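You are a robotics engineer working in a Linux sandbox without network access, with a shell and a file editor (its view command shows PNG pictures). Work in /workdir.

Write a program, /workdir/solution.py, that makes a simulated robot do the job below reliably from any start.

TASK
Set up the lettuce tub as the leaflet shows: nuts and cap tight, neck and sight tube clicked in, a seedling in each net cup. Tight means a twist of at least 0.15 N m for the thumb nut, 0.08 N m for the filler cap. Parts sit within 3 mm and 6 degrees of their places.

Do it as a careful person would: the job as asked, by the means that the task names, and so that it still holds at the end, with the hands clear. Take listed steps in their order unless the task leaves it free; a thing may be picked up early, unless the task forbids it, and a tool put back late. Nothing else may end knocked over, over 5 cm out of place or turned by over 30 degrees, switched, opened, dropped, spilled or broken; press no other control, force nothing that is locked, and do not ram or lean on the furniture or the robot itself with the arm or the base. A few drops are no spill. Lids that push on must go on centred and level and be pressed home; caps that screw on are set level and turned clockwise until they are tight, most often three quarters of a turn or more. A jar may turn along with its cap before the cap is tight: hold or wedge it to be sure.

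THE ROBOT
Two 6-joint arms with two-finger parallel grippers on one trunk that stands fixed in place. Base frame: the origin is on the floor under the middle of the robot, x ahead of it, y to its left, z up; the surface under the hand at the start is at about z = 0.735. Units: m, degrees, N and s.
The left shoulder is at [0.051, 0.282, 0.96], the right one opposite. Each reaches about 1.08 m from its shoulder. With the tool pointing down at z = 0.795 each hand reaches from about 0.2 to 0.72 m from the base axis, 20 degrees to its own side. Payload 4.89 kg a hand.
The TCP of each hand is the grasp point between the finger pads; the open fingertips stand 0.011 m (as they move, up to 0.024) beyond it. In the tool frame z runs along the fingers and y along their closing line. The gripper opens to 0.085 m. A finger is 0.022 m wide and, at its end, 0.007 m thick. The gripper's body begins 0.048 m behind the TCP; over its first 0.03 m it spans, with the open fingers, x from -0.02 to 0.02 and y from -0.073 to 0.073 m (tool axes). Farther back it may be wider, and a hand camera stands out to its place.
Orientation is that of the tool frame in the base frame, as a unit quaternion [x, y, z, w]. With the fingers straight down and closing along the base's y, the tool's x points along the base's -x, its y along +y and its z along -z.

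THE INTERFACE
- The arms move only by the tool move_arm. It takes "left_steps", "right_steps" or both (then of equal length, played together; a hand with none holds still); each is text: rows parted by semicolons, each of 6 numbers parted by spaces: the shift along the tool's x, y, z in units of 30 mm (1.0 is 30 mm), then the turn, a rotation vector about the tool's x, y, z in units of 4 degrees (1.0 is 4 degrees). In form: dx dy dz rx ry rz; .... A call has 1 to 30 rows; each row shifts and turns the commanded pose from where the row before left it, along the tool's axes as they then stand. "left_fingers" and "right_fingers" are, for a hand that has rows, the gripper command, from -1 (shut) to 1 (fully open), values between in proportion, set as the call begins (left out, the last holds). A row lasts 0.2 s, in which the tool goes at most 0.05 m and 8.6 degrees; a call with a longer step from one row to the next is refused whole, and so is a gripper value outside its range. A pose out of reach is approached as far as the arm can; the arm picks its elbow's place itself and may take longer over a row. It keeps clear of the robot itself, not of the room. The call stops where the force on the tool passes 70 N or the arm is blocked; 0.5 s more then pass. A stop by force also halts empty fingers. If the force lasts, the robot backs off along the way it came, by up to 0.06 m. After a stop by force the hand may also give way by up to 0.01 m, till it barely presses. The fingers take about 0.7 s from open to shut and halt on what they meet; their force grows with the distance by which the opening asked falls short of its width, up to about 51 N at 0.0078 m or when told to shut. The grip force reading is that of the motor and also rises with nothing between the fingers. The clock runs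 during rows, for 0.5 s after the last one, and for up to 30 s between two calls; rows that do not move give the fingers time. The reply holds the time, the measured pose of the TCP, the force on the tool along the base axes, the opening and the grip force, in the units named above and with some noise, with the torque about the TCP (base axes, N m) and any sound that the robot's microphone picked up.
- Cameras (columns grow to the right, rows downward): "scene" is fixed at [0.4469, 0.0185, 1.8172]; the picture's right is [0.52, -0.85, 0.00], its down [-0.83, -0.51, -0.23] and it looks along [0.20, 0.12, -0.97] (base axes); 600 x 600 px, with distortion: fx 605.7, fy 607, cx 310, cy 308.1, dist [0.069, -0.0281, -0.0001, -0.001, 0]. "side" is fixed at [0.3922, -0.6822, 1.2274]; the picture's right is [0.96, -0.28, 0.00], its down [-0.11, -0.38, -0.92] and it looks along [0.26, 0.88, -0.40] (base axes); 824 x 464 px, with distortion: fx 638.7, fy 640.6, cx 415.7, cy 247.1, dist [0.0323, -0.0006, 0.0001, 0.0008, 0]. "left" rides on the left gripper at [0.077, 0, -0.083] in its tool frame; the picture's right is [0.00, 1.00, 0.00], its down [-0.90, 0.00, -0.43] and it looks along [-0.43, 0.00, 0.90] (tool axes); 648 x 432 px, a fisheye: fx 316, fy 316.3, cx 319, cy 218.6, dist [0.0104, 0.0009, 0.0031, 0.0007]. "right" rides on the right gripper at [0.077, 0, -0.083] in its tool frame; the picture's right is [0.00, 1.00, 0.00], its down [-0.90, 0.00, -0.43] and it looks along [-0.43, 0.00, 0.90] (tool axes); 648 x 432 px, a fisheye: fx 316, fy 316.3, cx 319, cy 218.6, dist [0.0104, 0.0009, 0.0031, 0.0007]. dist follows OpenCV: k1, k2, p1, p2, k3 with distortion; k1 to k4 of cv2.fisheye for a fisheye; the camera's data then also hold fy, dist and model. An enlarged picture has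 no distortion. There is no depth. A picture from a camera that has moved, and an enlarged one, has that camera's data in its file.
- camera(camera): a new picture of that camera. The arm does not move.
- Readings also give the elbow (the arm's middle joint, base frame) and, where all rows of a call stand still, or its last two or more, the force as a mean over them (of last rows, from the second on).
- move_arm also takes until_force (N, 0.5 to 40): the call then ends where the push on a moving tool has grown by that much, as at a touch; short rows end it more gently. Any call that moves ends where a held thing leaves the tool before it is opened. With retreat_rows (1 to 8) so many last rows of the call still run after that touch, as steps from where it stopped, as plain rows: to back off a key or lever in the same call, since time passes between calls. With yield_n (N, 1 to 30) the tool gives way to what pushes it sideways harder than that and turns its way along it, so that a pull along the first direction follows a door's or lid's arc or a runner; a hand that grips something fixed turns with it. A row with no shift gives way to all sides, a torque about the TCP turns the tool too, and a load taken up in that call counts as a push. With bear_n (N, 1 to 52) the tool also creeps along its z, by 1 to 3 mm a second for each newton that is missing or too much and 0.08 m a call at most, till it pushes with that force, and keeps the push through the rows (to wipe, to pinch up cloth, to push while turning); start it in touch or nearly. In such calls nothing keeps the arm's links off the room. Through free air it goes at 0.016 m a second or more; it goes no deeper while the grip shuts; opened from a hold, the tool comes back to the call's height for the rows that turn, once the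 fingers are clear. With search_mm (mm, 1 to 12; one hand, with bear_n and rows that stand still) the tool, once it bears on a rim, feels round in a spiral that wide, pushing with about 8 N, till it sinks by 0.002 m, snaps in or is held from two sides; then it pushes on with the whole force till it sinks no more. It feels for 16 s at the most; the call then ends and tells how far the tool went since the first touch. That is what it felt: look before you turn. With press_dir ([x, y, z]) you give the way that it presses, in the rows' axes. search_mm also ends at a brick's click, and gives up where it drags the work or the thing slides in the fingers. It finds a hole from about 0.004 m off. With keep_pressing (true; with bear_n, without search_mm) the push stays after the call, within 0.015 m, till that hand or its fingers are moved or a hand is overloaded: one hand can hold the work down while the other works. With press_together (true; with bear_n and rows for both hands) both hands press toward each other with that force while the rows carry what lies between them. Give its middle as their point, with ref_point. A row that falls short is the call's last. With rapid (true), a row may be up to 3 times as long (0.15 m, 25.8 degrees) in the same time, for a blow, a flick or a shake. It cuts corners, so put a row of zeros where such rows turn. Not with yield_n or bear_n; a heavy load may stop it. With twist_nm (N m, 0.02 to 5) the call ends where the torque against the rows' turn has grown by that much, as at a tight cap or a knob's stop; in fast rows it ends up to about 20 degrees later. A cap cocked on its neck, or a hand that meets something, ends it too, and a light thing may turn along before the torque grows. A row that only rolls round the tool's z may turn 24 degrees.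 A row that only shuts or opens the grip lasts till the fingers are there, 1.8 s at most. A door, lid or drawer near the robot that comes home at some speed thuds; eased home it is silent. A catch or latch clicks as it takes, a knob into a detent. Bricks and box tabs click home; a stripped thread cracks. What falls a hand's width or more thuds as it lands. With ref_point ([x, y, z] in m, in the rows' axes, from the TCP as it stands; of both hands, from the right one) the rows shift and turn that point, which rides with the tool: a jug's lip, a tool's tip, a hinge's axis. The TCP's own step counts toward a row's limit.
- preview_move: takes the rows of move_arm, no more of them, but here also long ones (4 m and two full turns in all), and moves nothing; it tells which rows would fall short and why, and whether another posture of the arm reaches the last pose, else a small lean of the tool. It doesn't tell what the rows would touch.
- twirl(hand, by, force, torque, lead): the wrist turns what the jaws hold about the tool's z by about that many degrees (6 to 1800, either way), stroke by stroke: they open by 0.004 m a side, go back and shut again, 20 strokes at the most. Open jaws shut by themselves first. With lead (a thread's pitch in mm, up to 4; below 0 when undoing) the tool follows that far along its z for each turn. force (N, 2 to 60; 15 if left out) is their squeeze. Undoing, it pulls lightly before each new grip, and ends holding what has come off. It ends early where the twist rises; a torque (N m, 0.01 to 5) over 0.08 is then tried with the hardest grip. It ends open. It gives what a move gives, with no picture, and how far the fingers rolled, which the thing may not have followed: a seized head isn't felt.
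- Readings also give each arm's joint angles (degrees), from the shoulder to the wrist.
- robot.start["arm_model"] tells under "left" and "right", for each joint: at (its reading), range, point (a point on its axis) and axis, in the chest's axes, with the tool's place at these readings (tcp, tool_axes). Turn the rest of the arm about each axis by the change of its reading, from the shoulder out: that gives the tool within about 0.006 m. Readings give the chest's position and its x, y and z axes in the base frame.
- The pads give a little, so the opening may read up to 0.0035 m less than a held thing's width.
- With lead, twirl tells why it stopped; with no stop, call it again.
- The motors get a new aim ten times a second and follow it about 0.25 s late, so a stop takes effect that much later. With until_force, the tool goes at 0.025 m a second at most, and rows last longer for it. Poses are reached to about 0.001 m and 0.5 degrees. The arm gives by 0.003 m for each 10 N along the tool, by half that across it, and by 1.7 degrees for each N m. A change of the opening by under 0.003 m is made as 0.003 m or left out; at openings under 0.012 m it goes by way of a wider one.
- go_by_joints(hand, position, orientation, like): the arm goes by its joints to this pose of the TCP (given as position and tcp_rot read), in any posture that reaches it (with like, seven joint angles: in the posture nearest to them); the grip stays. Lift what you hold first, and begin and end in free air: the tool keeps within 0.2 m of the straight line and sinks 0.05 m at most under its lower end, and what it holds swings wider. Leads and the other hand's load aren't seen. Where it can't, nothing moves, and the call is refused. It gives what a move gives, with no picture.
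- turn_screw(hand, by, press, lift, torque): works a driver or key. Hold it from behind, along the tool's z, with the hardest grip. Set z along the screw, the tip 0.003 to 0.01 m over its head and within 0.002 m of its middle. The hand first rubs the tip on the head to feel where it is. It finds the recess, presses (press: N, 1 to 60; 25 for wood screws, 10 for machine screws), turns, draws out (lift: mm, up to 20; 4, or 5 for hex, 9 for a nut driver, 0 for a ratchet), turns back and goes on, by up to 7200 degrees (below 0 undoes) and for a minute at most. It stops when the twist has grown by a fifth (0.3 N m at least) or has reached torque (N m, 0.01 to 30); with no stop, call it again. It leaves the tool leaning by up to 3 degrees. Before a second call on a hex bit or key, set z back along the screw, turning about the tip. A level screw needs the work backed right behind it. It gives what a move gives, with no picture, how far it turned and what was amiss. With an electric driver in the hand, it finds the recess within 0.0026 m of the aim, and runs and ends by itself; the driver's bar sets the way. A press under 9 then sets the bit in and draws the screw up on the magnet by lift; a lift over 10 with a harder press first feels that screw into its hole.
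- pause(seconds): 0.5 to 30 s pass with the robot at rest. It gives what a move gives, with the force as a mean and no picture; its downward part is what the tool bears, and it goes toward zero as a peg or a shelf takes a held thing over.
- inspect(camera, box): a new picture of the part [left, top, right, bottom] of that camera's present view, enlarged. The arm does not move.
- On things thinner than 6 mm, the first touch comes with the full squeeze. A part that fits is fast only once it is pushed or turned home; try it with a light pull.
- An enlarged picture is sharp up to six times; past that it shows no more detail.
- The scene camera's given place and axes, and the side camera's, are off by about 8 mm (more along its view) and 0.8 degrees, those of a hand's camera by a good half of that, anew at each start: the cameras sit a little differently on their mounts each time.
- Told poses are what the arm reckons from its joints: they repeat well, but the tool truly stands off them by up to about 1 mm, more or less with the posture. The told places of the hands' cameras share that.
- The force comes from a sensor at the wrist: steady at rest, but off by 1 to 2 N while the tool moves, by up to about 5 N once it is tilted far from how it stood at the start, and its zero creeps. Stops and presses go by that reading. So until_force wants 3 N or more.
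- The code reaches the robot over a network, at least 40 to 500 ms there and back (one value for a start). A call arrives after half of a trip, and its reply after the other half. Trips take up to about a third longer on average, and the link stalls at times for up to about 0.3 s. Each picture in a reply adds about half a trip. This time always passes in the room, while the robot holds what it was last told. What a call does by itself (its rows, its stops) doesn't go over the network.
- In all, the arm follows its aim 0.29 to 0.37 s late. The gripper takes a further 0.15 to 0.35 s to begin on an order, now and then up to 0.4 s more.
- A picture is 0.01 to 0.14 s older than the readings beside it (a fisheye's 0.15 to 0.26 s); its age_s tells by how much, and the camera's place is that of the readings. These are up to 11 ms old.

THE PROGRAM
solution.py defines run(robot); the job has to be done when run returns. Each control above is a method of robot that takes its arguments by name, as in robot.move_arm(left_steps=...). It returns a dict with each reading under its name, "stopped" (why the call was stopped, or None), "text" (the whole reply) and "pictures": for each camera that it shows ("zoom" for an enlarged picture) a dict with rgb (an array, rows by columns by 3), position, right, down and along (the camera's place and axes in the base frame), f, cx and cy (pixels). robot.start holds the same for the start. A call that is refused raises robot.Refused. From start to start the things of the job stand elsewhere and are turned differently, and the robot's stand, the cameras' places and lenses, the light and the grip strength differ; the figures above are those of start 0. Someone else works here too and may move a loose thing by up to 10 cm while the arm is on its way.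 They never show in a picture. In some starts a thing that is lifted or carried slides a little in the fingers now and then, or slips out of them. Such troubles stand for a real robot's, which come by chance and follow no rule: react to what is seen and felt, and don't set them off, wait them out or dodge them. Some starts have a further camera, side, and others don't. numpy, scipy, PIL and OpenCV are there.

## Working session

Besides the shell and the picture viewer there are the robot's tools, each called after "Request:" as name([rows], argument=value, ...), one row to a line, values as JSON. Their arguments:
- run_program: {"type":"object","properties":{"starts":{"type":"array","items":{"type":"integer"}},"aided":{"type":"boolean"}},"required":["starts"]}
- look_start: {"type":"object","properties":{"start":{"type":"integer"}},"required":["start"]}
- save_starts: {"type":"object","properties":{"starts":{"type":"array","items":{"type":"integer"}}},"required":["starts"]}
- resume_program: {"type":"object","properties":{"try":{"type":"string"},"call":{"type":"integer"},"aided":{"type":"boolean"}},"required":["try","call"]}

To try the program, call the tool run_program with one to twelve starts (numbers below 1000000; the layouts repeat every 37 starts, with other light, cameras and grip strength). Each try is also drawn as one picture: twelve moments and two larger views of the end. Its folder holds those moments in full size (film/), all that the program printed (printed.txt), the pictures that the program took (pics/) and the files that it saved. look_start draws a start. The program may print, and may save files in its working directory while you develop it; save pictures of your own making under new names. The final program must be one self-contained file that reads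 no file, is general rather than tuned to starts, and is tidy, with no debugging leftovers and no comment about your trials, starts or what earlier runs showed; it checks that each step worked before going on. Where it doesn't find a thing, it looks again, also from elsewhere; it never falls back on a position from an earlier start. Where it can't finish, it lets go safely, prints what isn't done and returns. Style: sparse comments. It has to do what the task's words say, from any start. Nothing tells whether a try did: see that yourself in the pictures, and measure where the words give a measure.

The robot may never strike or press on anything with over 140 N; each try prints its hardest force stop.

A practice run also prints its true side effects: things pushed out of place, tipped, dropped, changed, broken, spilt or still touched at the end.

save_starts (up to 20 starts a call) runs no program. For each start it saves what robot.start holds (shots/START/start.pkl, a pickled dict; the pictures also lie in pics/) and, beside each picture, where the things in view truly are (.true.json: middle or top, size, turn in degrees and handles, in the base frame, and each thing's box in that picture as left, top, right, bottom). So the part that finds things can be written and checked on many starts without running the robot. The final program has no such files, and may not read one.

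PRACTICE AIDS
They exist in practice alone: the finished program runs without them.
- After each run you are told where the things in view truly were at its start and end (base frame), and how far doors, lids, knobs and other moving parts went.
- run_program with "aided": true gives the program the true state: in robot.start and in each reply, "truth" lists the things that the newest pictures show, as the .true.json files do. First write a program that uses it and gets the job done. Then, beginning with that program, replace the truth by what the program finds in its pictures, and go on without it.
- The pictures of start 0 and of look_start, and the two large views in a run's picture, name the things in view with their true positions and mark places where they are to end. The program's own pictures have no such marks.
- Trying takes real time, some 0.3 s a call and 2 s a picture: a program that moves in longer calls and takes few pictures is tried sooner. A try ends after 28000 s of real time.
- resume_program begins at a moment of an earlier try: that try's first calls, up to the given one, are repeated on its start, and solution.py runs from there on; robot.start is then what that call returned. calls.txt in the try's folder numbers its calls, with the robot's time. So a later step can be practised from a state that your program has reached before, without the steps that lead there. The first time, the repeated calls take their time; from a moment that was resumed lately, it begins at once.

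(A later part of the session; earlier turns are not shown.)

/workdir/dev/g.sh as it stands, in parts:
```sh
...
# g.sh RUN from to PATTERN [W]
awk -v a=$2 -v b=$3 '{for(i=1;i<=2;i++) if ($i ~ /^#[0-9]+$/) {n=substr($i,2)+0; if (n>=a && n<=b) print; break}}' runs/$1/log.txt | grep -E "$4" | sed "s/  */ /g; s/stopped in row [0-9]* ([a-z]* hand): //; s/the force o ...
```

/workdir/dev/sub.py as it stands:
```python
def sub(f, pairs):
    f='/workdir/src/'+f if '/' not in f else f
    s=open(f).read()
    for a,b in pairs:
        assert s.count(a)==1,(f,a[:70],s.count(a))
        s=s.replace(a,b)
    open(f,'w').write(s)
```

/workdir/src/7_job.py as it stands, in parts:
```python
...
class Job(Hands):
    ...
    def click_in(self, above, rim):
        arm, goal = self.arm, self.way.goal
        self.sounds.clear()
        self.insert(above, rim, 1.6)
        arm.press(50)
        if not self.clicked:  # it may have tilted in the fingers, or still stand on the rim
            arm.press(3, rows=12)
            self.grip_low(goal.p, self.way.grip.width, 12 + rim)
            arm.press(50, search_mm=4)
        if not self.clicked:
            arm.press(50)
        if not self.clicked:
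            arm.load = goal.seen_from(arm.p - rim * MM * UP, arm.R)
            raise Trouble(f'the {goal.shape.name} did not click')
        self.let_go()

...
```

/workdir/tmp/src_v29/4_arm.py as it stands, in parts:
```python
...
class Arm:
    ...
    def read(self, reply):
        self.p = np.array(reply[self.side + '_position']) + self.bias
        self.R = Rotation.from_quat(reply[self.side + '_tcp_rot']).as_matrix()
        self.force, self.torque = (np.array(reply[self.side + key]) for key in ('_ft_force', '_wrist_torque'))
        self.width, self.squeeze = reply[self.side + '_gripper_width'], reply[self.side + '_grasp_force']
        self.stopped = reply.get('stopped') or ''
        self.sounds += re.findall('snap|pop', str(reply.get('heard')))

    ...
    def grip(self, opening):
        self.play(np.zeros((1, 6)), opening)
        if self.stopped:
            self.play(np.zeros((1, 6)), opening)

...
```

Request:
run_program(starts=[58,40,54,78,80,91], aided=true)

```text
start 58: the program ran to its end; ended at 727 s after 217 calls; force stops 0; side effects: none; picture: runs/045_start58/film.png
truly, at the start (base frame, m): level float middle [0.601, -0.252, 0.792], turned 170.0 degrees; holed tub lid middle [0.705, 0.36, 0.77], turned 0.0 degrees; net cup middle [0.66, -0.135, 0.767], turned -90.0 degrees; lettuce seedling middle [0.83, 0.254, 0.786], turned -90.0 degrees; net cup middle [0.66, -0.22, 0.767], turned -90.0 degrees; lettuce seedling middle [0.79, 0.184, 0.786], turned -65.0 degrees; net cup middle [0.464, -0.168, 0.758], turned 108.0 degrees; lettuce seedling middle [0.831, 0.116, 0.786], turned 44.0 degrees; net cup middle [0.745, -0.135, 0.767], turned -90.0 degrees; lettuce seedling middle [0.83, 0.046, 0.786], turned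 111.0 degrees; net cup middle [0.769, -0.206, 0.767], turned 79.0 degrees; lettuce seedling middle [0.829, -0.025, 0.786], turned 178.0 degrees; net cup middle [0.745, -0.305, 0.767], turned -90.0 degrees; lettuce seedling middle [0.829, -0.096, 0.786], turned -115.0 degrees; thumb nut middle [0.559, -0.177, 0.751], turned -69.0 degrees; thumb nut middle [0.517, -0.319, 0.742], turned -38.0 degrees
truly, at the end (base frame, m): level float middle [0.607, -0.02, 0.796], turned 170.0 degrees; holed tub lid middle [0.66, 0.08, 0.83], turned -90.0 degrees; net cup middle [0.66, -0.135, 0.767], turned -90.0 degrees; lettuce seedling middle [0.83, 0.254, 0.786], turned -90.0 degrees; net cup middle [0.66, -0.22, 0.767], turned -90.0 degrees; lettuce seedling middle [0.79, 0.184, 0.786], turned -65.0 degrees; net cup middle [0.464, -0.168, 0.758], turned 108.0 degrees; lettuce seedling middle [0.831, 0.116, 0.786], turned 44.0 degrees; net cup middle [0.745, -0.135, 0.767], turned -90.0 degrees; lettuce seedling middle [0.83, 0.046, 0.786], turned 111.0 degrees; net cup middle [0.769, -0.206, 0.767], turned 79.0 degrees; lettuce seedling middle [0.829, -0.025, 0.786], turned 178.0 degrees; net cup middle [0.745, -0.305, 0.767], turned -90.0 degrees; lettuce seedling middle [0.829, -0.096, 0.786], turned -115.0 degrees; thumb nut middle [0.659, -0.049, 0.827], turned -23.0 degrees; thumb nut middle [0.659, 0.207, 0.827], turned -30.0 degrees

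start 40: the program ran to its end; ended at 819 s after 251 calls; force stops 0; side effects: none; picture: runs/045_start40/film.png
truly, at the start (base frame, m): level float middle [0.356, -0.01, 0.783], turned 4.0 degrees; holed tub lid middle [0.655, 0.51, 0.77], turned 0.0 degrees; net cup middle [0.592, -0.033, 0.767], turned 160.0 degrees; lettuce seedling middle [0.78, 0.404, 0.786], turned -90.0 degrees; net cup middle [0.422, -0.013, 0.758], turned -166.0 degrees; lettuce seedling middle [0.781, 0.335, 0.786], turned -23.0 degrees; net cup middle [0.651, -0.157, 0.767], turned 45.0 degrees; lettuce seedling middle [0.781, 0.266, 0.786], turned 44.0 degrees; net cup middle [0.684, 0.026, 0.767], turned -72.0 degrees; lettuce seedling middle [0.78, 0.196, 0.786], turned 111.0 degrees; net cup middle [0.723, -0.06, 0.767], turned 96.0 degrees; lettuce seedling middle [0.779, 0.125, 0.786], turned 178.0 degrees; net cup middle [0.739, -0.168, 0.767], turned -122.0 degrees; lettuce seedling middle [0.779, 0.054, 0.786], turned -115.0 degrees; thumb nut middle [0.555, -0.118, 0.751], turned 118.0 degrees; thumb nut middle [0.507, 0.011, 0.751], turned -109.0 degrees
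truly, at the end (base frame, m): level float middle [0.559, 0.128, 0.796], turned -34.0 degrees; holed tub lid middle [0.611, 0.228, 0.83], turned -90.0 degrees; net cup middle [0.592, -0.033, 0.767], turned 160.0 degrees; lettuce seedling middle [0.78, 0.404, 0.786], turned -89.0 degrees; net cup middle [0.422, -0.013, 0.758], turned -166.0 degrees; lettuce seedling middle [0.781, 0.334, 0.786], turned -23.0 degrees; net cup middle [0.651, -0.157, 0.767], turned 45.0 degrees; lettuce seedling middle [0.781, 0.266, 0.786], turned 44.0 degrees; net cup middle [0.684, 0.026, 0.767], turned -72.0 degrees; lettuce seedling middle [0.78, 0.196, 0.786], turned 111.0 degrees; net cup middle [0.723, -0.06, 0.767], turned 96.0 degrees; lettuce seedling middle [0.779, 0.125, 0.786], turned 178.0 degrees; net cup middle [0.739, -0.168, 0.767], turned -122.0 degrees; lettuce seedling middle [0.78, 0.054, 0.786], turned -115.0 degrees; thumb nut middle [0.611, 0.101, 0.827], turned 72.0 degrees; thumb nut middle [0.61, 0.357, 0.827], turned -82.0 degrees

start 54: the program ran to its end; ended at 857 s after 222 calls; force stops 0; side effects: none; picture: runs/045_start54/film.png
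truly, at the start (base frame, m): level float middle [0.587, -0.001, 0.792], turned -167.0 degrees; holed tub lid middle [0.705, 0.51, 0.77], turned 0.0 degrees; net cup middle [0.549, -0.164, 0.767], turned 107.0 degrees; lettuce seedling middle [0.83, 0.404, 0.786], turned -90.0 degrees; net cup middle [0.66, -0.059, 0.767], turned 106.0 degrees; lettuce seedling middle [0.831, 0.334, 0.786], turned -23.0 degrees; net cup middle [0.432, 0.018, 0.758], turned 82.0 degrees; lettuce seedling middle [0.831, 0.266, 0.786], turned 44.0 degrees; net cup middle [0.757, 0.028, 0.767], turned 57.0 degrees; lettuce seedling middle [0.83, 0.196, 0.786], turned 111.0 degrees; net cup middle [0.745, -0.07, 0.767], turned -90.0 degrees; lettuce seedling middle [0.829, 0.125, 0.786], turned 178.0 degrees; net cup middle [0.745, -0.155, 0.767], turned -90.0 degrees; lettuce seedling middle [0.83, 0.054, 0.786], turned -115.0 degrees; thumb nut middle [0.58, -0.08, 0.751], turned -134.0 degrees; thumb nut middle [0.526, -0.002, 0.742], turned -72.0 degrees
truly, at the end (base frame, m): level float middle [0.608, 0.13, 0.796], turned -171.0 degrees; holed tub lid middle [0.661, 0.23, 0.83], turned -90.0 degrees; net cup middle [0.549, -0.164, 0.767], turned 107.0 degrees; lettuce seedling middle [0.83, 0.404, 0.786], turned -90.0 degrees; net cup middle [0.66, -0.059, 0.767], turned 106.0 degrees; lettuce seedling middle [0.831, 0.335, 0.786], turned -23.0 degrees; net cup middle [0.432, 0.018, 0.758], turned 82.0 degrees; lettuce seedling middle [0.831, 0.266, 0.786], turned 44.0 degrees; net cup middle [0.757, 0.028, 0.767], turned 57.0 degrees; lettuce seedling middle [0.829, 0.196, 0.786], turned 111.0 degrees; net cup middle [0.745, -0.07, 0.767], turned -90.0 degrees; lettuce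 seedling middle [0.829, 0.125, 0.786], turned 178.0 degrees; net cup middle [0.745, -0.155, 0.767], turned -90.0 degrees; lettuce seedling middle [0.829, 0.054, 0.786], turned -115.0 degrees; thumb nut middle [0.661, 0.101, 0.827], turned -179.0 degrees; thumb nut middle [0.66, 0.357, 0.827], turned -86.0 degrees

start 78: the program ran to its end; ended at 701 s after 178 calls; force stops 0; side effects: none; picture: runs/045_start78/film.png
truly, at the start (base frame, m): level float middle [0.425, -0.058, 0.783], turned 111.0 degrees; holed tub lid middle [0.655, 0.56, 0.77], turned 0.0 degrees; net cup middle [0.538, 0.003, 0.767], turned 5.0 degrees; lettuce seedling middle [0.78, 0.454, 0.786], turned -90.0 degrees; net cup middle [0.623, -0.044, 0.767], turned -82.0 degrees; lettuce seedling middle [0.781, 0.384, 0.786], turned -23.0 degrees; net cup middle [0.441, 0.009, 0.758], turned 12.0 degrees; lettuce seedling middle [0.781, 0.316, 0.786], turned 44.0 degrees; net cup middle [0.695, 0.065, 0.767], turned -90.0 degrees; lettuce seedling middle [0.78, 0.246, 0.786], turned 111.0 degrees; net cup middle [0.695, -0.02, 0.767], turned -90.0 degrees; lettuce seedling middle [0.779, 0.175, 0.786], turned 178.0 degrees; net cup middle [0.695, -0.105, 0.767], turned -90.0 degrees; lettuce seedling middle [0.78, 0.104, 0.786], turned -115.0 degrees; thumb nut middle [0.354, 0.008, 0.742], turned 56.0 degrees; thumb nut middle [0.481, -0.145, 0.744], turned 19.0 degrees
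truly, at the end (base frame, m): level float middle [0.557, 0.181, 0.796], turned 66.0 degrees; holed tub lid middle [0.61, 0.28, 0.83], turned -90.0 degrees; net cup middle [0.538, 0.003, 0.767], turned 5.0 degrees; lettuce seedling middle [0.78, 0.454, 0.786], turned -90.0 degrees; net cup middle [0.623, -0.044, 0.767], turned -82.0 degrees; lettuce seedling middle [0.781, 0.384, 0.786], turned -23.0 degrees; net cup middle [0.441, 0.009, 0.758], turned 12.0 degrees; lettuce seedling middle [0.781, 0.316, 0.786], turned 44.0 degrees; net cup middle [0.695, 0.065, 0.767], turned -90.0 degrees; lettuce seedling middle [0.78, 0.246, 0.786], turned 111.0 degrees; net cup middle [0.695, -0.02, 0.767], turned -90.0 degrees; lettuce seedling middle [0.779, 0.175, 0.786], turned 178.0 degrees; net cup middle [0.695, -0.105, 0.767], turned -90.0 degrees; lettuce seedling middle [0.78, 0.104, 0.786], turned -115.0 degrees; thumb nut middle [0.61, 0.408, 0.827], turned 98.0 degrees; thumb nut middle [0.609, 0.152, 0.827], turned 24.0 degrees

start 80: the program ran to its end; ended at 776 s after 211 calls; force stops 0; side effects: none; picture: runs/045_start80/film.png
truly, at the start (base frame, m): level float middle [0.574, -0.177, 0.749], turned -90.0 degrees; holed tub lid middle [0.805, 0.46, 0.77], turned 0.0 degrees; net cup middle [0.735, -0.041, 0.767], turned 86.0 degrees; lettuce seedling middle [0.93, 0.354, 0.786], turned -90.0 degrees; net cup middle [0.76, -0.12, 0.767], turned -90.0 degrees; lettuce seedling middle [0.931, 0.284, 0.786], turned -23.0 degrees; net cup middle [0.76, -0.205, 0.767], turned -90.0 degrees; lettuce seedling middle [0.931, 0.216, 0.786], turned 44.0 degrees; net cup middle [0.845, -0.035, 0.767], turned -90.0 degrees;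 lettuce seedling middle [0.93, 0.146, 0.786], turned 111.0 degrees; net cup middle [0.845, -0.12, 0.767], turned -90.0 degrees; lettuce seedling middle [0.929, 0.075, 0.786], turned 178.0 degrees; net cup middle [0.845, -0.205, 0.767], turned -90.0 degrees; lettuce seedling middle [0.929, 0.004, 0.786], turned -115.0 degrees; thumb nut middle [0.504, -0.163, 0.742], turned -32.0 degrees; thumb nut middle [0.684, -0.236, 0.751], turned -68.0 degrees
truly, at the end (base frame, m): level float middle [0.707, 0.078, 0.796], turned -111.0 degrees; holed tub lid middle [0.759, 0.178, 0.83], turned -89.0 degrees; net cup middle [0.735, -0.041, 0.767], turned 86.0 degrees; lettuce seedling middle [0.93, 0.353, 0.786], turned -90.0 degrees; net cup middle [0.76, -0.12, 0.767], turned -90.0 degrees; lettuce seedling middle [0.931, 0.284, 0.786], turned -23.0 degrees; net cup middle [0.76, -0.205, 0.767], turned -90.0 degrees; lettuce seedling middle [0.931, 0.215, 0.786], turned 44.0 degrees; net cup middle [0.845, -0.035, 0.767], turned -90.0 degrees; lettuce seedling middle [0.93, 0.146, 0.786], turned 111.0 degrees; net cup middle [0.845, -0.12, 0.767], turned -90.0 degrees; lettuce seedling middle [0.929, 0.075, 0.786], turned 178.0 degrees; net cup middle [0.845, -0.205, 0.767], turned -90.0 degrees; lettuce seedling middle [0.929, 0.004, 0.786], turned -115.0 degrees; thumb nut middle [0.76, 0.051, 0.827], turned -17.0 degrees; thumb nut middle [0.759, 0.307, 0.827], turned 5.0 degrees

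start 91: the program ran to its end; ended at 664 s after 196 calls; force stops 0; side effects: none; picture: runs/045_start91/film.png
truly, at the start (base frame, m): level float middle [0.587, -0.001, 0.792], turned -167.0 degrees; holed tub lid middle [0.705, 0.51, 0.77], turned 0.0 degrees; net cup middle [0.549, -0.164, 0.767], turned 107.0 degrees; lettuce seedling middle [0.83, 0.404, 0.786], turned -90.0 degrees; net cup middle [0.66, -0.059, 0.767], turned 106.0 degrees; lettuce seedling middle [0.831, 0.334, 0.786], turned -23.0 degrees; net cup middle [0.432, 0.018, 0.758], turned 82.0 degrees; lettuce seedling middle [0.831, 0.266, 0.786], turned 44.0 degrees; net cup middle [0.757, 0.028, 0.767], turned 57.0 degrees; lettuce seedling middle [0.83, 0.196, 0.786], turned 111.0 degrees; net cup middle [0.745, -0.07, 0.767], turned -90.0 degrees; lettuce seedling middle [0.829, 0.125, 0.786], turned 178.0 degrees; net cup middle [0.745, -0.155, 0.767], turned -90.0 degrees; lettuce seedling middle [0.83, 0.054, 0.786], turned -115.0 degrees; thumb nut middle [0.58, -0.08, 0.751], turned -134.0 degrees; thumb nut middle [0.526, -0.002, 0.742], turned -72.0 degrees
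truly, at the end (base frame, m): level float middle [0.608, 0.13, 0.796], turned -168.0 degrees; holed tub lid middle [0.661, 0.23, 0.83], turned -90.0 degrees; net cup middle [0.549, -0.164, 0.767], turned 107.0 degrees; lettuce seedling middle [0.83, 0.404, 0.786], turned -90.0 degrees; net cup middle [0.66, -0.059, 0.767], turned 106.0 degrees; lettuce seedling middle [0.831, 0.334, 0.786], turned -23.0 degrees; net cup middle [0.432, 0.018, 0.758], turned 82.0 degrees; lettuce seedling middle [0.831, 0.266, 0.786], turned 44.0 degrees; net cup middle [0.757, 0.028, 0.767], turned 57.0 degrees; lettuce seedling middle [0.83, 0.196, 0.786], turned 111.0 degrees; net cup middle [0.745, -0.07, 0.767], turned -90.0 degrees; lettuce seedling middle [0.829, 0.125, 0.786], turned 178.0 degrees; net cup middle [0.745, -0.155, 0.767], turned -90.0 degrees; lettuce seedling middle [0.83, 0.054, 0.786], turned -115.0 degrees; thumb nut middle [0.661, 0.359, 0.827], turned -155.0 degrees; thumb nut middle [0.661, 0.103, 0.827], turned -100.0 degrees
```

```bash
cd /workdir; for s in 58 40 54 78 80 91; do echo "== $s"; grep -E "TRIAL|Trying|EMUL" runs/045_start$s/log.txt | tail -5 | cut -c1-110; grep -A7 "'bear_n': 3}" runs/045_start$s/log.txt | sed "s/  */ /g; s/stopped in row [0-9]* ([a-z]* hand): //; s/the force on the tool changed by as much as.*/TOUCH/; s/'//g; s/the [a-z]* tool went since the first touch/went/" | cut -c1-130 | head -8; done
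```

```text
== 58
 370.6 #117 Trying again: the grip missed the thumb nut.
 588.0 #149 TRIAL fit thumb nut []
 642.7 #178 EMULATED slide sight tube -4.3
 667.9 #191 TRIAL fit sight tube ['snap']
 723.1 #216 TRIAL fit filler neck ['snap']
 #210 move r 12 {bear_n: 3} [ 52.7 -99.5 37.8] F [-2. 0. 3.] w26.2 g44.2 
 #211 move r 1 {fingers: -0.09} [ 52.5 -99.4 36.1] F [-2. -0. -0.] w38.4 g0.1 
 adjusted [-0.15 -0.01 0. ] [0. 0. 0.]
 #212 move r 4 {until_force: 4} [ 52.6 -99.8 42.5] F [-1. -1. -0.] w38.4 g0.1 
 #213 move r 1 {fingers: -0.51} [ 52.6 -99.7 42.5] F [-2. -1. -0.] w26.2 g23.0 
 #214 move r 8 {bear_n: 50, search_mm: 4} [ 50.2 -100.6 33.1] F [-5. -1. 5.] w25.5 g21.5 it sank and bears again, or is held from 
 #215 move r 1 {fingers: -0.09} [ 50.7 -100.6 32.2] F [-2. -0. 0.] w39.1 g0.0 
 #216 move r 4 [ 50.7 -100.8 92.3] F [-1. -0. 0.] w39.1 g0.0 
== 40
 352.4 #105 TRIAL fit thumb nut []
 560.4 #133 TRIAL fit thumb nut []
 625.9 #168 EMULATED slide sight tube -4.3
 676.9 #186 TRIAL fit sight tube ['snap']
 815.6 #250 TRIAL fit filler neck ['snap']
 #179 move l 12 {bear_n: 3} [ -50.8 -105.4 65.8] F [0. 2. 2.] w17.0 g40.7 
 #180 move l 1 {fingers: -0.27} [ -50.9 -105.3 65. ] F [ 1. 2. -1.] w30.7 g0.0 
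 #181 move l 3 [ -51.4 -103.1 64.8] F [1. 2. 0.] w30.7 g0.0 
 adjusted [-0.27 0.42 -0.2 ] [0. 0. 0.]
 #182 move l 8 {until_force: 4} [ -51.2 -103.3 41.9] F [ 1. 2. -0.] w30.7 g0.0 
 #183 move l 1 {fingers: -0.69} [ -51.6 -103.3 43.5] F [0. 3. 2.] w17.7 g19.5 
 #184 move l 8 {bear_n: 50, search_mm: 4} [-60.3 -99.7 33.7] F [-1. 0. 2.] w16.7 g17.4 it sank and bears again, or is held from tw
 #185 move l 1 {fingers: -0.27} [-60.3 -99.7 33.7] F [ 1. 2. -0.] w30.7 g0.1 
== 54
 521.9 #148 TRIAL fit thumb nut []
 724.9 #168 TRIAL fit thumb nut []
 757.7 #183 EMULATED slide sight tube -4.3
 791.9 #198 TRIAL fit sight tube ['snap']
 853.0 #221 TRIAL fit filler neck ['snap']
 #215 move r 12 {bear_n: 3} [ 54.5 -97.3 37.3] F [-0. 0. 3.] w26.4 g38.9 
 #216 move r 1 {fingers: -0.09} [ 54.6 -97.3 35.3] F [0. 1. 0.] w38.4 g0.0 
 adjusted [0.3 0.35 0. ] [0. 0. 0.]
 #217 move r 4 {until_force: 4} [ 54. -98.1 42.6] F [-0. 1. -0.] w38.4 g0.1 
 #218 move r 1 {fingers: -0.51} [ 54. -98.1 42.6] F [ 0. 1. -0.] w26.4 g22.9 
 #219 move r 8 {bear_n: 50, search_mm: 4} [ 54.8 -99.6 33.1] F [-4. -3. 4.] w25.6 g22.0 it sank and bears again, or is held from t
 #220 move r 1 {fingers: -0.09} [ 54.8 -99.6 33. ] F [-1. 0. 0.] w39.1 g0.2 
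 #221 move r 4 [ 55.5 -99.7 92.4] F [-0. 0. -0.] w39.1 g0.0 
== 78
 117.9 #60 TRIAL fit float []
 172.9 #87 TRIAL fit lid []
 384.7 #108 TRIAL fit thumb nut []
 633.1 #149 TRIAL fit thumb nut []
 692.4 #174 TRIAL FAILED sight tube the sight tube did not come up (stopped in row 4 (left hand): the held thi
== 80
 209.8 #109 Trying again: the thumb nut is no longer where it was.
 427.6 #135 TRIAL fit thumb nut []
 641.8 #160 TRIAL fit thumb nut []
 702.9 #188 EMULATED slide sight tube -4.3
 756.0 #205 TRIAL FAILED sight tube the sight tube did not click
 #199 move r 12 {bear_n: 3} [ -51.6 -103.3 64.6] F [1. 1. 3.] w17.2 g46.8 
 #200 move r 1 {fingers: -0.27} [ -52.3 -103.8 63.6] F [-1. 1. 1.] w30.8 g0.0 
 #201 move r 3 [ -51. -103.4 63.5] F [-1. 1. 2.] w30.8 g0.1 
 adjusted [ 0.54 -0.11 -0.1 ] [0. 0. 0.]
 #202 move r 8 {until_force: 4} [ -51.6 -102.9 42. ] F [-1. 1. 1.] w30.8 g0.1 
 #203 move r 1 {fingers: -0.69} [ -51.6 -102.9 42.1] F [-1. 0. 1.] w22.8 g40.3 
 #204 move r 8 {bear_n: 50, search_mm: 4} [-49.7 -99.5 32.2] F [-2. -2. 9.] w22.0 g37.8 went: [0.001, 0.0034, -0.0045]
 #205 move r 8 {bear_n: 50} [-47.9 -99. 30.1] F [-7. -4. 50.] w22.0 g37.5 
== 91
 351.4 #114 TRIAL fit thumb nut []
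 555.1 #142 TRIAL fit thumb nut []
 578.0 #154 EMULATED slide sight tube -4.3
 606.0 #169 TRIAL fit sight tube ['snap']
 658.6 #194 TRIAL fit filler neck ['snap']
 #188 move r 12 {bear_n: 3} [ 53.6 -99.5 37.3] F [-1. -2. 3.] w26.9 g46.0 
 #189 move r 1 {fingers: -0.09} [ 53.5 -99.6 36.2] F [-1. -2. 0.] w38.8 g0.2 
 adjusted [0.37 0.41 0. ] [0. 0. 0.]
 #190 move r 4 {until_force: 4} [ 53.5 -99.5 42.6] F [-0. -1. 0.] w38.8 g0.2 
 #191 move r 1 {fingers: -0.51} [ 53.4 -99.5 42.6] F [-0. -1. 0.] w26.9 g40.2 
 #192 move r 8 {bear_n: 50, search_mm: 4} [ 54.6 -97.5 33.1] F [-4. -0. 4.] w26.9 g40.4 it sank and bears again, or is held from t
 #193 move r 1 {fingers: -0.09} [ 54.6 -97.5 33. ] F [-1. -1. 1.] w38.8 g0.0 
 #194 move r 4 [ 55.5 -96.9 91.9] F [-1. -1. 0.] w38.8 g0.0 
```

```bash
cd /workdir && python3 - <<'E'
exec(open('dev/sub.py').read())
sub('7_job.py',[("self.way.grip.width, 12 + rim)","self.way.grip.width, 13.5 + rim)")])
E
cat src/2_vision.py src/5_plan.py
```

```text
# ---------------------------------------------------------------- vision

CAMERA_AT = np.array([77, 0, -83]) * MM
CAMERA_AXES = turn([0, -25.5, 0]) @ turn([0, 0, 90])
UNSURE = 0.35
SOIL_TINTS = np.array([[0.68, -1.41, 0.73], [0.73, -0.05, -0.68]]).T


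def tip_depth(width):
    """How far the fingertips stand beyond the TCP."""
    return 0.0245 - 0.05715 + np.sqrt(0.05715 ** 2 - (width / 2 - 0.0054) ** 2)


class Camera:
    """What is learnt of a hand camera: how it sits off its told place, and its colour cast."""

    def __init__(self):
        self.shift, self.twist, self.cast = np.zeros(3), np.eye(3), np.zeros(3)


class View:
    """An enlarged picture from a hand camera."""

    def __init__(self, picture, camera, width):
        self.camera, self.width = camera, width
        self.rgb = np.ascontiguousarray(picture['rgb'], np.uint8)
        self.f, self.centre = picture['f'], np.array([picture['cx'], picture['cy']]) - 0.5
        self.told_eye = np.array(picture['position'])
        self.told_axes = frame(np.array(picture['along']), np.array(picture['right']))
        self.tool_R = self.told_axes @ CAMERA_AXES.T
        self.tool_p = self.told_eye - self.tool_R @ CAMERA_AT
        self.weigh()

    @property
    def eye(self):
        return self.told_eye + self.told_axes @ self.camera.shift

    @property
    def axes(self):
        return self.told_axes @ self.camera.twist

    def project(self, points):
        local = (points - self.eye) @ self.axes
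        return local[..., :2] * (self.f / np.maximum(local[..., 2:], 0.01)) + self.centre

    def rays(self, pixels):
        return unit(np.insert((pixels - self.centre) / self.f, 2, 1, -1)) @ self.axes.T

    def index(self, pixels):
        """Rows and columns; what lies outside the picture falls on its border."""
        column, row = np.moveaxis(np.clip(pixels + 0.5, 0, np.array(self.rgb.shape[1::-1]) - 1).astype(int), -1, 0)
        return row, column

    def cover(self, mask, points):
        pixels = np.clip(self.project(points), -9000, 9000).astype(np.int32)
        cv2.fillConvexPoly(mask, cv2.convexHull(pixels), 1)
        return mask

    def screen(self, things):
        """From now on what lies within the outlines of these things counts as hidden."""
        self.hidden = self.blind.astype(np.uint8)
        for thing in things:
            self.cover(self.hidden, thing.hull)

    def grain(self, thing):
        return norm(thing.middle - self.eye) / self.f / max(self.shows(thing), 0.01) ** 4

    def allows(self, thing):
        """Whether the thing shows where it is thought to be, or may be hidden there."""
        return likeness(thing.shape, thing.p[None], thing.R[None], [self])[0] > 0.65 * self.shows(thing) - 0.2

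    def shows(self, thing):
        """The share of a thing that is in plain sight."""
        points = thing.shape.spots(thing.p[None], thing.R[None], self.eye)[0][0, :48]
        return 1 - self.hidden[self.index(self.project(points))].mean()

    def log(self):
        return np.log(cv2.GaussianBlur(self.rgb.astype(np.float32), (0, 0), 0.8) + 12)

    def weigh(self):
        """Marks what the fingers hide, and rates how well each pixel shows each colour."""
        blind = np.pad(np.zeros(np.array(self.rgb.shape[:2]) - 6, np.uint8), 3, constant_values=1)
        y, z = self.width / 2 / MM, tip_depth(self.width) / MM
        for side in (-1, 1):
            for half, corners in ((12, [(y - 1, z + 1), (y + 9, z + 1), (y + 16, z - 20), (y - 1, z - 38)]),
                                  (15, [(y - 1, z - 38), (y + 16, z - 20), (y + 33, z - 48), (68, -80), (10, -80)])):
                points = np.array([(s * half, side * a, b) for a, b in corners for s in (-1, 1)]) * MM
                self.cover(blind, placed(points, self.tool_p, self.tool_R))
        self.blind, self.hidden = blind > 0, blind
        red, green, blue = np.moveaxis(self.log() - self.camera.cast.astype(np.float32), -1, 0)
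        light = (red + green + blue) / 3
        red, blue, light = red - green, blue - green, light - np.percentile(light[~self.blind][::7], 70)
        self.evidence = np.empty((PIT + 1, *light.shape), np.uint8)
        size = int(0.009 * self.f / (self.eye[2] - 0.75)) | 1
        pits = cv2.morphologyEx(light, cv2.MORPH_BLACKHAT, np.ones((size, size)))
        self.evidence[PIT] = 255 * np.clip((pits - 0.1) / 0.25, 0, 1)
        for layer, (hue, width, widening, strength, lightness) in zip(self.evidence, COLOURS.values()):
            c, s, _ = heading(hue).tolist()
            along, across = c * red + s * blue, np.abs(c * blue - s * red)
            margin = np.min([width + widening * along - across, along - strength[0], strength[1] - along - 0.15 * light,
                             (light - lightness[0]) / 6, (lightness[1] - light) / 6], 0)
            layer[:] = 255 * np.clip(0.5 + margin / 0.05, 0, 1)

    def tell_from_shade(self, thing, sure=False):
        """Takes what counts as soil from a lying plug, which is greyer and less yellow than wood in shade."""
        if thing.shape is not SEEDLING or thing.tilt < 30:
            return
        tints, soil = cv2.GaussianBlur(self.log() @ SOIL_TINTS, (0, 0), 2), self.evidence[SOIL]
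        own = tints[self.cover(np.zeros_like(soil), thing.hull) * soil > 128]
        if len(own) > 20:
            own = own[own[:, 0] > np.percentile(own[:, 0], 40)]
            hue, strength = np.moveaxis(tints - np.median(own, 0), -1, 0)
            alike = np.clip((0.06 - np.abs(strength)) / 0.02, 0, 1) if sure else soil / 255
            soil[:] = 255 * np.clip((hue + 0.038) / 0.02, 0, alike)

    def sample(self, pixels):
        x, y = np.moveaxis(pixels.astype(np.float32), -1, 0)
        return cv2.remap(self.rgb, x, y, cv2.INTER_LINEAR, borderMode=cv2.BORDER_REPLICATE).astype(np.float32)


def balance(views, table):
    """Sets their camera's colour cast from points on the bare table."""
    shades = []
    for view in views:
        index = view.index(view.project(table))
        shades.append(view.log()[index][~view.blind[index]])
    shades = np.concatenate(shades)
    views[0].camera.cast = np.median(shades - shades[:, 1:2], 0) - TABLE_HUE
    for view in views:
        view.weigh()


def likeness(shape, p, R, views):
    """For many poses, how well the shape's colours fill its outline and stop there."""
    total = 0
    for view in views:
        points, colour = shape.spots(p, R, view.eye)
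        index = view.index(view.project(points))
        evidence = np.where(view.hidden[index], UNSURE, view.evidence[(colour, *index)] / 255)
        beyond = evidence[:, 48:] * np.where(colour[:, 48:] == SOIL, 0.35, 0.7)  # shadows pass for soil
        total = total + evidence[:, :48].mean(1) - beyond.mean(1)
    return total / len(views)


def settle(thing, views, slack, axes=np.eye(3)):
    """Shakes a thing into the pose of best likeness; slack is in mm along and degrees about the axes."""
    shape, mean, scatter = thing.shape, np.zeros(6), np.eye(6)
    for _ in range(5):
        steps = RNG.multivariate_normal(mean, scatter, 100)
        steps[0] = mean
        R = turn(steps[:, 3:] * slack[3:] @ axes.T) @ thing.R
        p = thing.middle + steps[:, :3] * slack[:3] @ axes.T * MM - R @ shape.middle
        scores = likeness(shape, p, R, views)
        best = np.argsort(0.01 * dot(steps, steps) - scores)[:15]
        mean, scatter = steps[best].mean(0), 0.7 * np.cov(steps[best].T) + 0.3 * scatter
    thing.p, thing.R, thing.score = p[best[0]], R[best[0]], scores[best[0]]


def match(thing, view, reach):
    """Finds the thing's edges in a view: points, normals of their planes of sight, weights, outline's length."""
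    points, tangent, outward, colour = thing.shape.edges(thing.p, thing.R, view.eye)
    pixels = view.project(points)
    keep = view.hidden[view.index(pixels)] == 0
    if not keep.any():
        return np.zeros((0, 3)), np.zeros((0, 3)), np.zeros(0), 0
    points, tangent, outward, colour, pixels = (v[keep] for v in (points, tangent, outward, colour, pixels))
    along = unit(view.project(points + 1e-4 * tangent) - pixels)
    across = along[:, ::-1] * [1, -1]
    facing = np.sign(dot(view.project(points + 1e-4 * outward) - pixels, across))
    span = max(reach * MM * view.f / norm(thing.middle - view.eye), 1.5)
    pitch = max(0.5, span / 12)
    t = pitch * np.arange(-int(span / pitch) - 8, int(span / pitch) + 9)
    line = pixels[:, None] + t[:, None] * across[:, None]
    shades = sum(view.sample(line + k * pitch * along[:, None]) for k in (-2, 0, 2)) / 3
    change = gaussian_filter1d(shades, 1.8, 1, 1) / np.sqrt(shades.mean(2, keepdims=True) + 20)
    evidence = view.evidence[(colour[:, None], *view.index(line))] / 255
    beyond = facing[:, None] * t > 0
    own, other = (np.einsum('nt,ntc->nc', w / w.sum(1, keepdims=True), shades)
                  for w in ((evidence ** 2 + 0.01) * (1.05 - beyond), ((1 - evidence) ** 2 + 0.01) * (0.05 + beyond)))
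    key = other - own
    key = unit(key - own * (dot(own, key) / (dot(own, own) + 3600))[:, None])  # blind to shading
    inner = facing[:, None] == 0
    slope = np.where(inner, norm(change), np.maximum(facing[:, None] * dot(change, key[:, None]), 0))
    drop = np.clip(-10 * facing[:, None] * gaussian_filter1d(evidence, 4, 1, 1), 0, 1)
    worth = np.minimum(slope / 0.3, 1) * np.where(inner, 0.5 if reach < 1.5 else 0.1, 0.15 + drop)
    peak = (slope >= np.roll(slope, 1, 1)) & (slope > np.roll(slope, -1, 1)) & (np.abs(t) <= span)
    worth = worth * (peak & (view.hidden[view.index(line)] == 0))
    i = np.clip(np.argmax(worth * np.sqrt(slope) * np.exp(-0.7 * (t / span) ** 2), 1), 1, len(t) - 2)
    row = np.arange(len(i))
    a, b, c = (slope[row, i + k] for k in (-1, 0, 1))
    found = t[i] + pitch * np.clip(0.5 * (a - c) / np.minimum(a - 2 * b + c, -1e-9), -1, 1)
    normal = unit(np.cross(view.rays(pixels + found[:, None] * across), tangent))
    return points, normal, worth[row, i], np.count_nonzero(facing)


def align(thing, views, slack, axes=np.eye(3), reaches=(3, 2, 1.2, 0.8, 0.6), camera=None):
    """Fits a thing's edges, and a camera's seat if one is given. Returns a rating of the fit, near 1 if good."""
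    start, unknowns = thing.copy(), 12 if camera else 6
    prior = np.diag(1 / np.r_[slack, 6, 6, 6, 1, 1, 1][:unknowns] ** 2)
    for reach in reaches:
        rows, gaps, worth, outline = [], [], [], 0
        for view in views:
            points, normal, weight, outer = match(thing, view, reach)
            outline += outer
            lever, sight = np.cross(points - thing.middle, normal), points - view.eye
            if isinstance(thing.shape, Lathe):  # a spin about its own axis does not show
                lever -= np.outer(lever @ thing.axis, thing.axis)
            rows.append(np.c_[normal @ axes, np.radians(lever @ axes / MM),
                              -normal @ view.told_axes, np.radians(np.cross(normal, sight) @ view.told_axes / MM)])
            gaps.append(dot(normal, sight) / MM)
            worth.append(weight)
        rows, gaps, worth = np.concatenate(rows)[:, :unknowns], np.concatenate(gaps), np.concatenate(worth)
        if len(gaps) < 12:
            return 0.0
        gone = np.r_[(thing.middle - start.middle) @ axes / MM, turn_of(thing.R @ start.R.T) @ axes]
        if camera:
            gone = np.r_[gone, camera.shift / MM, turn_of(camera.twist)]
        step = np.zeros(unknowns)
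        for scale in (0.8, 0.4, 0.25, 0.25):
            weight = worth / (1 + ((gaps + rows @ step) / (scale * reach)) ** 2) * 1200 * len(views) / len(gaps)
            step = -np.linalg.solve(rows.T * weight @ rows + prior, rows.T * weight @ gaps + prior @ gone)
        middle = thing.middle + axes @ step[:3] * MM
        thing.R = turn(axes @ step[3:6]) @ thing.R
        thing.p = middle - thing.R @ thing.shape.middle
        if camera:
            camera.shift, camera.twist = camera.shift + step[6:9] * MM, turn(step[9:]) @ camera.twist
    fits = np.minimum(worth / 0.3, 1) / (1 + ((gaps + rows @ step) / max(0.35, 0.4 * reach)) ** 2)
    return (np.sum(fits) - 0.3 * len(fits)) / (0.5 * max(outline, 12))


def locate(shape, centre, distance, yaws, views):
    """Finds a level plate within some distance of a point, and turned by one of the yaws."""
    steps = np.arange(-distance, distance, 0.012)
    x, y, yaw = np.array(list(product(steps, steps, yaws))).T
    p, R = centre + np.c_[x, y, 0 * x], turn(yaw[:, None] * UP)
    scores = np.concatenate([likeness(shape, p[i:i + 2000], R[i:i + 2000], views) for i in range(0, len(p), 2000)])
    thing = Thing(shape, p[np.argmax(scores)], R[np.argmax(scores)])
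    settle(thing, views, np.array([6, 6, 0.1, 0.01, 0.01, 4]))
    return thing


# ---------------------------------------------------------------- grips

# Where on its axis a part is held, how far past that the fingertips reach, its width there and the
# opening to ask for, all in mm. The first hold is the best.
HOLDS = {
    FLOAT: [(75, 13, 5, 0), (48, 6, 5, 0), (14, 4, 30, 24), (14, 0, 30, 24)],
    NUT: [(9, 5.5, 25.6, 0), (9, 2, 25.6, 0), (9, -1, 25.6, 0)],
    TUBE: [(46, 20, 18, 0), (32, 5, 18, 0), (44, 4, 18, 0), (32, 2.5, 18, 0), (44, 1, 18, 0), (22, 1, 18, 0),
           (38, -1.5, 18, 0)],
    NECK: [(19, 5, 25.7, 0), (23.5, 3, 25.7, 0), (9, 5, 36, 0), (9, 1, 36, 0)],
    CAP: [(8, 5, 34.8, 28), (8, 1, 34.8, 28), (8, -2, 34.8, 28)],
    CUP: [(43, 4.5, 49, 45), (43, 1.5, 49, 45), (35.6, 7, 52, 46.5), (35.6, 2, 52, 46.5)],
    SEEDLING: [(48, 7, 34.5, 32.3), (48, 3, 34.5, 32.3), (42, 5, 33.5, 32.3), (30, 5, 32.5, 30.4), (18, 4, 30, 27.9)],
    LID: [(13, 10, 12, 0)],
}
LEANS = (0, 10, 20, 32, 45, 55, 63, 72, 90, 110, 125, 138)
SPINS = turn(np.arange(0, 360, 15)[:, None] * UP)


class Grip:
    """A pose of the tool in a part's own frame, with the openings that go with it."""

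    def __init__(self, hold, rank, lean, roll, play):
        self.height, reach, self.width, self.ask = np.array(hold) * MM
        self.lean, self.opening = lean, self.width + play * MM
        self.R = turn([0, 180.0 + lean, 0]) @ turn(roll * UP)
        self.p = self.height * UP + self.R[:, 2] * (reach - tip_depth(self.width))
        past_axis = reach * abs(self.R[0, 2]) + 6 * MM * abs(self.R[2, 2])
        self.lack = max(4 * MM - past_axis, 0) * (roll == 0)  # a round part slips from so shallow a grip
        self.cost = 0.3 * rank + abs(lean) / 40 + 3 / play + 0.6 * self.lack / MM

    def poses(self, p, R):
        return p + R @ self.p, R @ self.R


@lru_cache(None)
def grips(shape):
    """The grips in which nothing but the pads meets the part."""
    if shape is LID:
        return [Grip(HOLDS[LID][0], 0, 0, roll, 20) for roll in (90, -90)]
    found, length = [], shape.height / MM
    if shape in (TUBE, NECK):
        found = [Grip((length / 2, reach, length, 0), rank, 90, roll, 11)
                 for (rank, reach), roll in product(((4, 4), (6, 0)), (90, -90))]
    for (rank, hold), lean, play in product(enumerate(HOLDS[shape]), {*LEANS, *np.negative(LEANS)}, (13, 6)):
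        grip = Grip(hold, rank, lean, 0, play)
        if shape is SEEDLING and hold[0] < 40 and 30 < abs(lean) < 90:  # a slanting pad meets the taper higher up
            grip.ask += 2.3 * MM * (1 / abs(grip.R[0, 2]) - 1)
        centres, radii = gripper(round(hold[2] + 2))
        pad = np.array(list(product(range(-11, 12), [hold[2] / 2 + 1], tip_depth(grip.width) / MM - np.arange(30))))
        gaps = shape.distance(placed(np.r_[centres, pad * MM], grip.p, grip.R) / MM)
        if np.min(gaps - 1.1 * np.pad(radii, (0, len(pad)))) > 0:
            found.append(grip)
    return found


def hand_costs(bench, arm, choices, p, R, *but):
    """How awkward each grip is on a part in each of the poses; infinite where it cannot be done."""
    costs = np.full((len(choices), len(R)), np.inf)
    tools = [np.array(v) for v in zip(*[grip.poses(p, R) for grip in choices])]
    spare = np.minimum(*[arm.spare(tools[0] + rise * UP, tools[1][..., 2]) for rise in (0, 0.07)])
    tilt, roll = angle(tools[1][..., 2], -UP), np.abs(arm.roll(*tools))
    usable = (spare > 0.012) & (tilt < 65) & (roll < 168)
    for opening in {grip.opening for grip in choices}:
        these = usable & np.array([grip.opening == opening for grip in choices])[:, None]
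        room = np.full(costs.shape, 99.0)
        for rise, weight in ((0, 3), (6, 1), (25, 1), (55, 1)):
            these &= room > 1.5
            if these.any():
                centres, radii = arm.body(tools[0][these] + rise * MM * UP, tools[1][these], opening)
                gaps = (bench.clearance(centres, *but) - radii) * np.where(radii, 0.4, weight)
                room[these] = np.minimum(room[these], gaps.min(-1))
        these &= room > 1.5
        costs[these] = (6 / room + tilt / 50 + (roll / 170) ** 2 + 0.01 / spare)[these]
    return costs


class Plan:
    """Which arm takes a thing by which grip, and how the thing is turned where it is set down."""

    def __init__(self, arm, grip, thing, goal, cost):
        self.arm, self.grip, self.thing, self.goal, self.cost = arm, grip, thing, goal, cost


def plan(bench, arms, thing, goals, without=(), lean=180, lack=1.5 * MM):
    """The easiest way to bring a thing to the first of the goals that can be reached, or None."""
    choices = [grip for grip in grips(thing.shape) if abs(grip.lean) <= lean and grip.lack <= lack]
    spins = SPINS[:1] if thing.shape is LID else SPINS
    care, across = 0, np.abs(spins[:, 0, 1])
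    if thing.shape is SEEDLING and thing.tilt < 1:  # the fingers go beside the leaves
        care = np.where(across < 0.75, 6 * across ** 2, np.inf)
    elif thing.shape is SEEDLING:  # a lying plug swivels out of a grip at its top
        care = np.array([[0.15 * grip.height / MM] for grip in choices])
    picks = [(arm, care + hand_costs(bench, arm, choices, thing.p, thing.R @ spins, thing, *without)) for arm in arms]
    picks = [(arm, pick) for arm, pick in picks if pick.min() < np.inf]
    for goal in goals if picks else ():
        plans, ends = [], spins @ goal.R if goal.tilt < 1 else goal.R @ spins[::12]
        for arm, pick in picks:
            able = np.flatnonzero(np.isfinite(pick.min(1)))
            place = hand_costs(bench, arm, [choices[i] for i in able], goal.p, ends, thing, *without)
            for i, row in zip(able, place):
                j, k = np.argmin(pick[i] + RNG.uniform(0, 0.1, len(spins))), np.argmin(row)
                grip = copy(choices[i])
                grip.p, grip.R = grip.poses(0, spins[j])
                end = Thing(thing.shape, goal.p, ends[k] @ spins[j].T)
                plans.append(Plan(arm, grip, thing, end, pick[i, j] + row[k] + grip.cost + 0.3 * arms.index(arm)))
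        best = min(plans, key=lambda v: v.cost)
        if best.cost < np.inf:
            return best
    return None


def plan_push(bench, arms, thing):
    """The shortest push with shut fingers that takes a thing to where a grip fits, or None."""
    shape, choices = thing.shape, [grip for grip in grips(thing.shape) if not grip.lack]
    tips = [Grip((0, 0, 0, 0), 0, lean, roll, 1) for lean, roll in product((0, 15, -15), range(0, 360, 90))]
    core = thing.p + np.linspace(0.1, 0.9, 5)[:, None] * shape.height * thing.axis
    for length, R in product((0.03, 0.06, 0.1, 0.16, 0.23, 0.3), bench.tub.R @ SPINS[::2]):
        shifts = np.linspace(0, length, int(length / 0.015) + 1)[:, None] * R[:, 0]
        gaps = bench.clearance(core + shifts[:, None], thing)
        fall = bench.ground(thing.middle) - bench.ground(thing.middle + shifts[-1])
        if np.any(gaps < np.minimum(gaps[0], shape.radius / MM) - 4) or abs(fall) > 0.012:
            continue
        goal = Thing(shape, thing.p + shifts[-1] - max(fall, 0) * UP, thing.R)
        if min(hand_costs(bench, arm, choices, goal.p, goal.R @ SPINS, thing).min() for arm in arms) > 3:
            continue
        behind = thing.middle - (np.max((thing.middle - thing.hull) @ R[:, 0]) + 0.017) * R[:, 0]
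        path, plans = np.r_[shifts, [shifts[-1] + 0.01 * R[:, 0]]], []
        for arm, axes, aside, rise in product(arms, (R, R @ turn(90 * UP)), (0, -6, 6), (-5, 3)):
            p = behind + (aside * R[:, 1] + rise * UP) * MM
            costs = hand_costs(bench, arm, tips, p + path, np.tile(axes, (len(path), 1, 1)), thing).max(1)
            costs += [tip.cost + 0.05 * (abs(aside) + rise) for tip in tips]
            plans.append((costs.min(), arm, *tips[np.argmin(costs)].poses(p, axes), path[-1]))
        cost, *best = min(plans, key=lambda v: v[0])
        if cost < np.inf:
            return best
    return None
```

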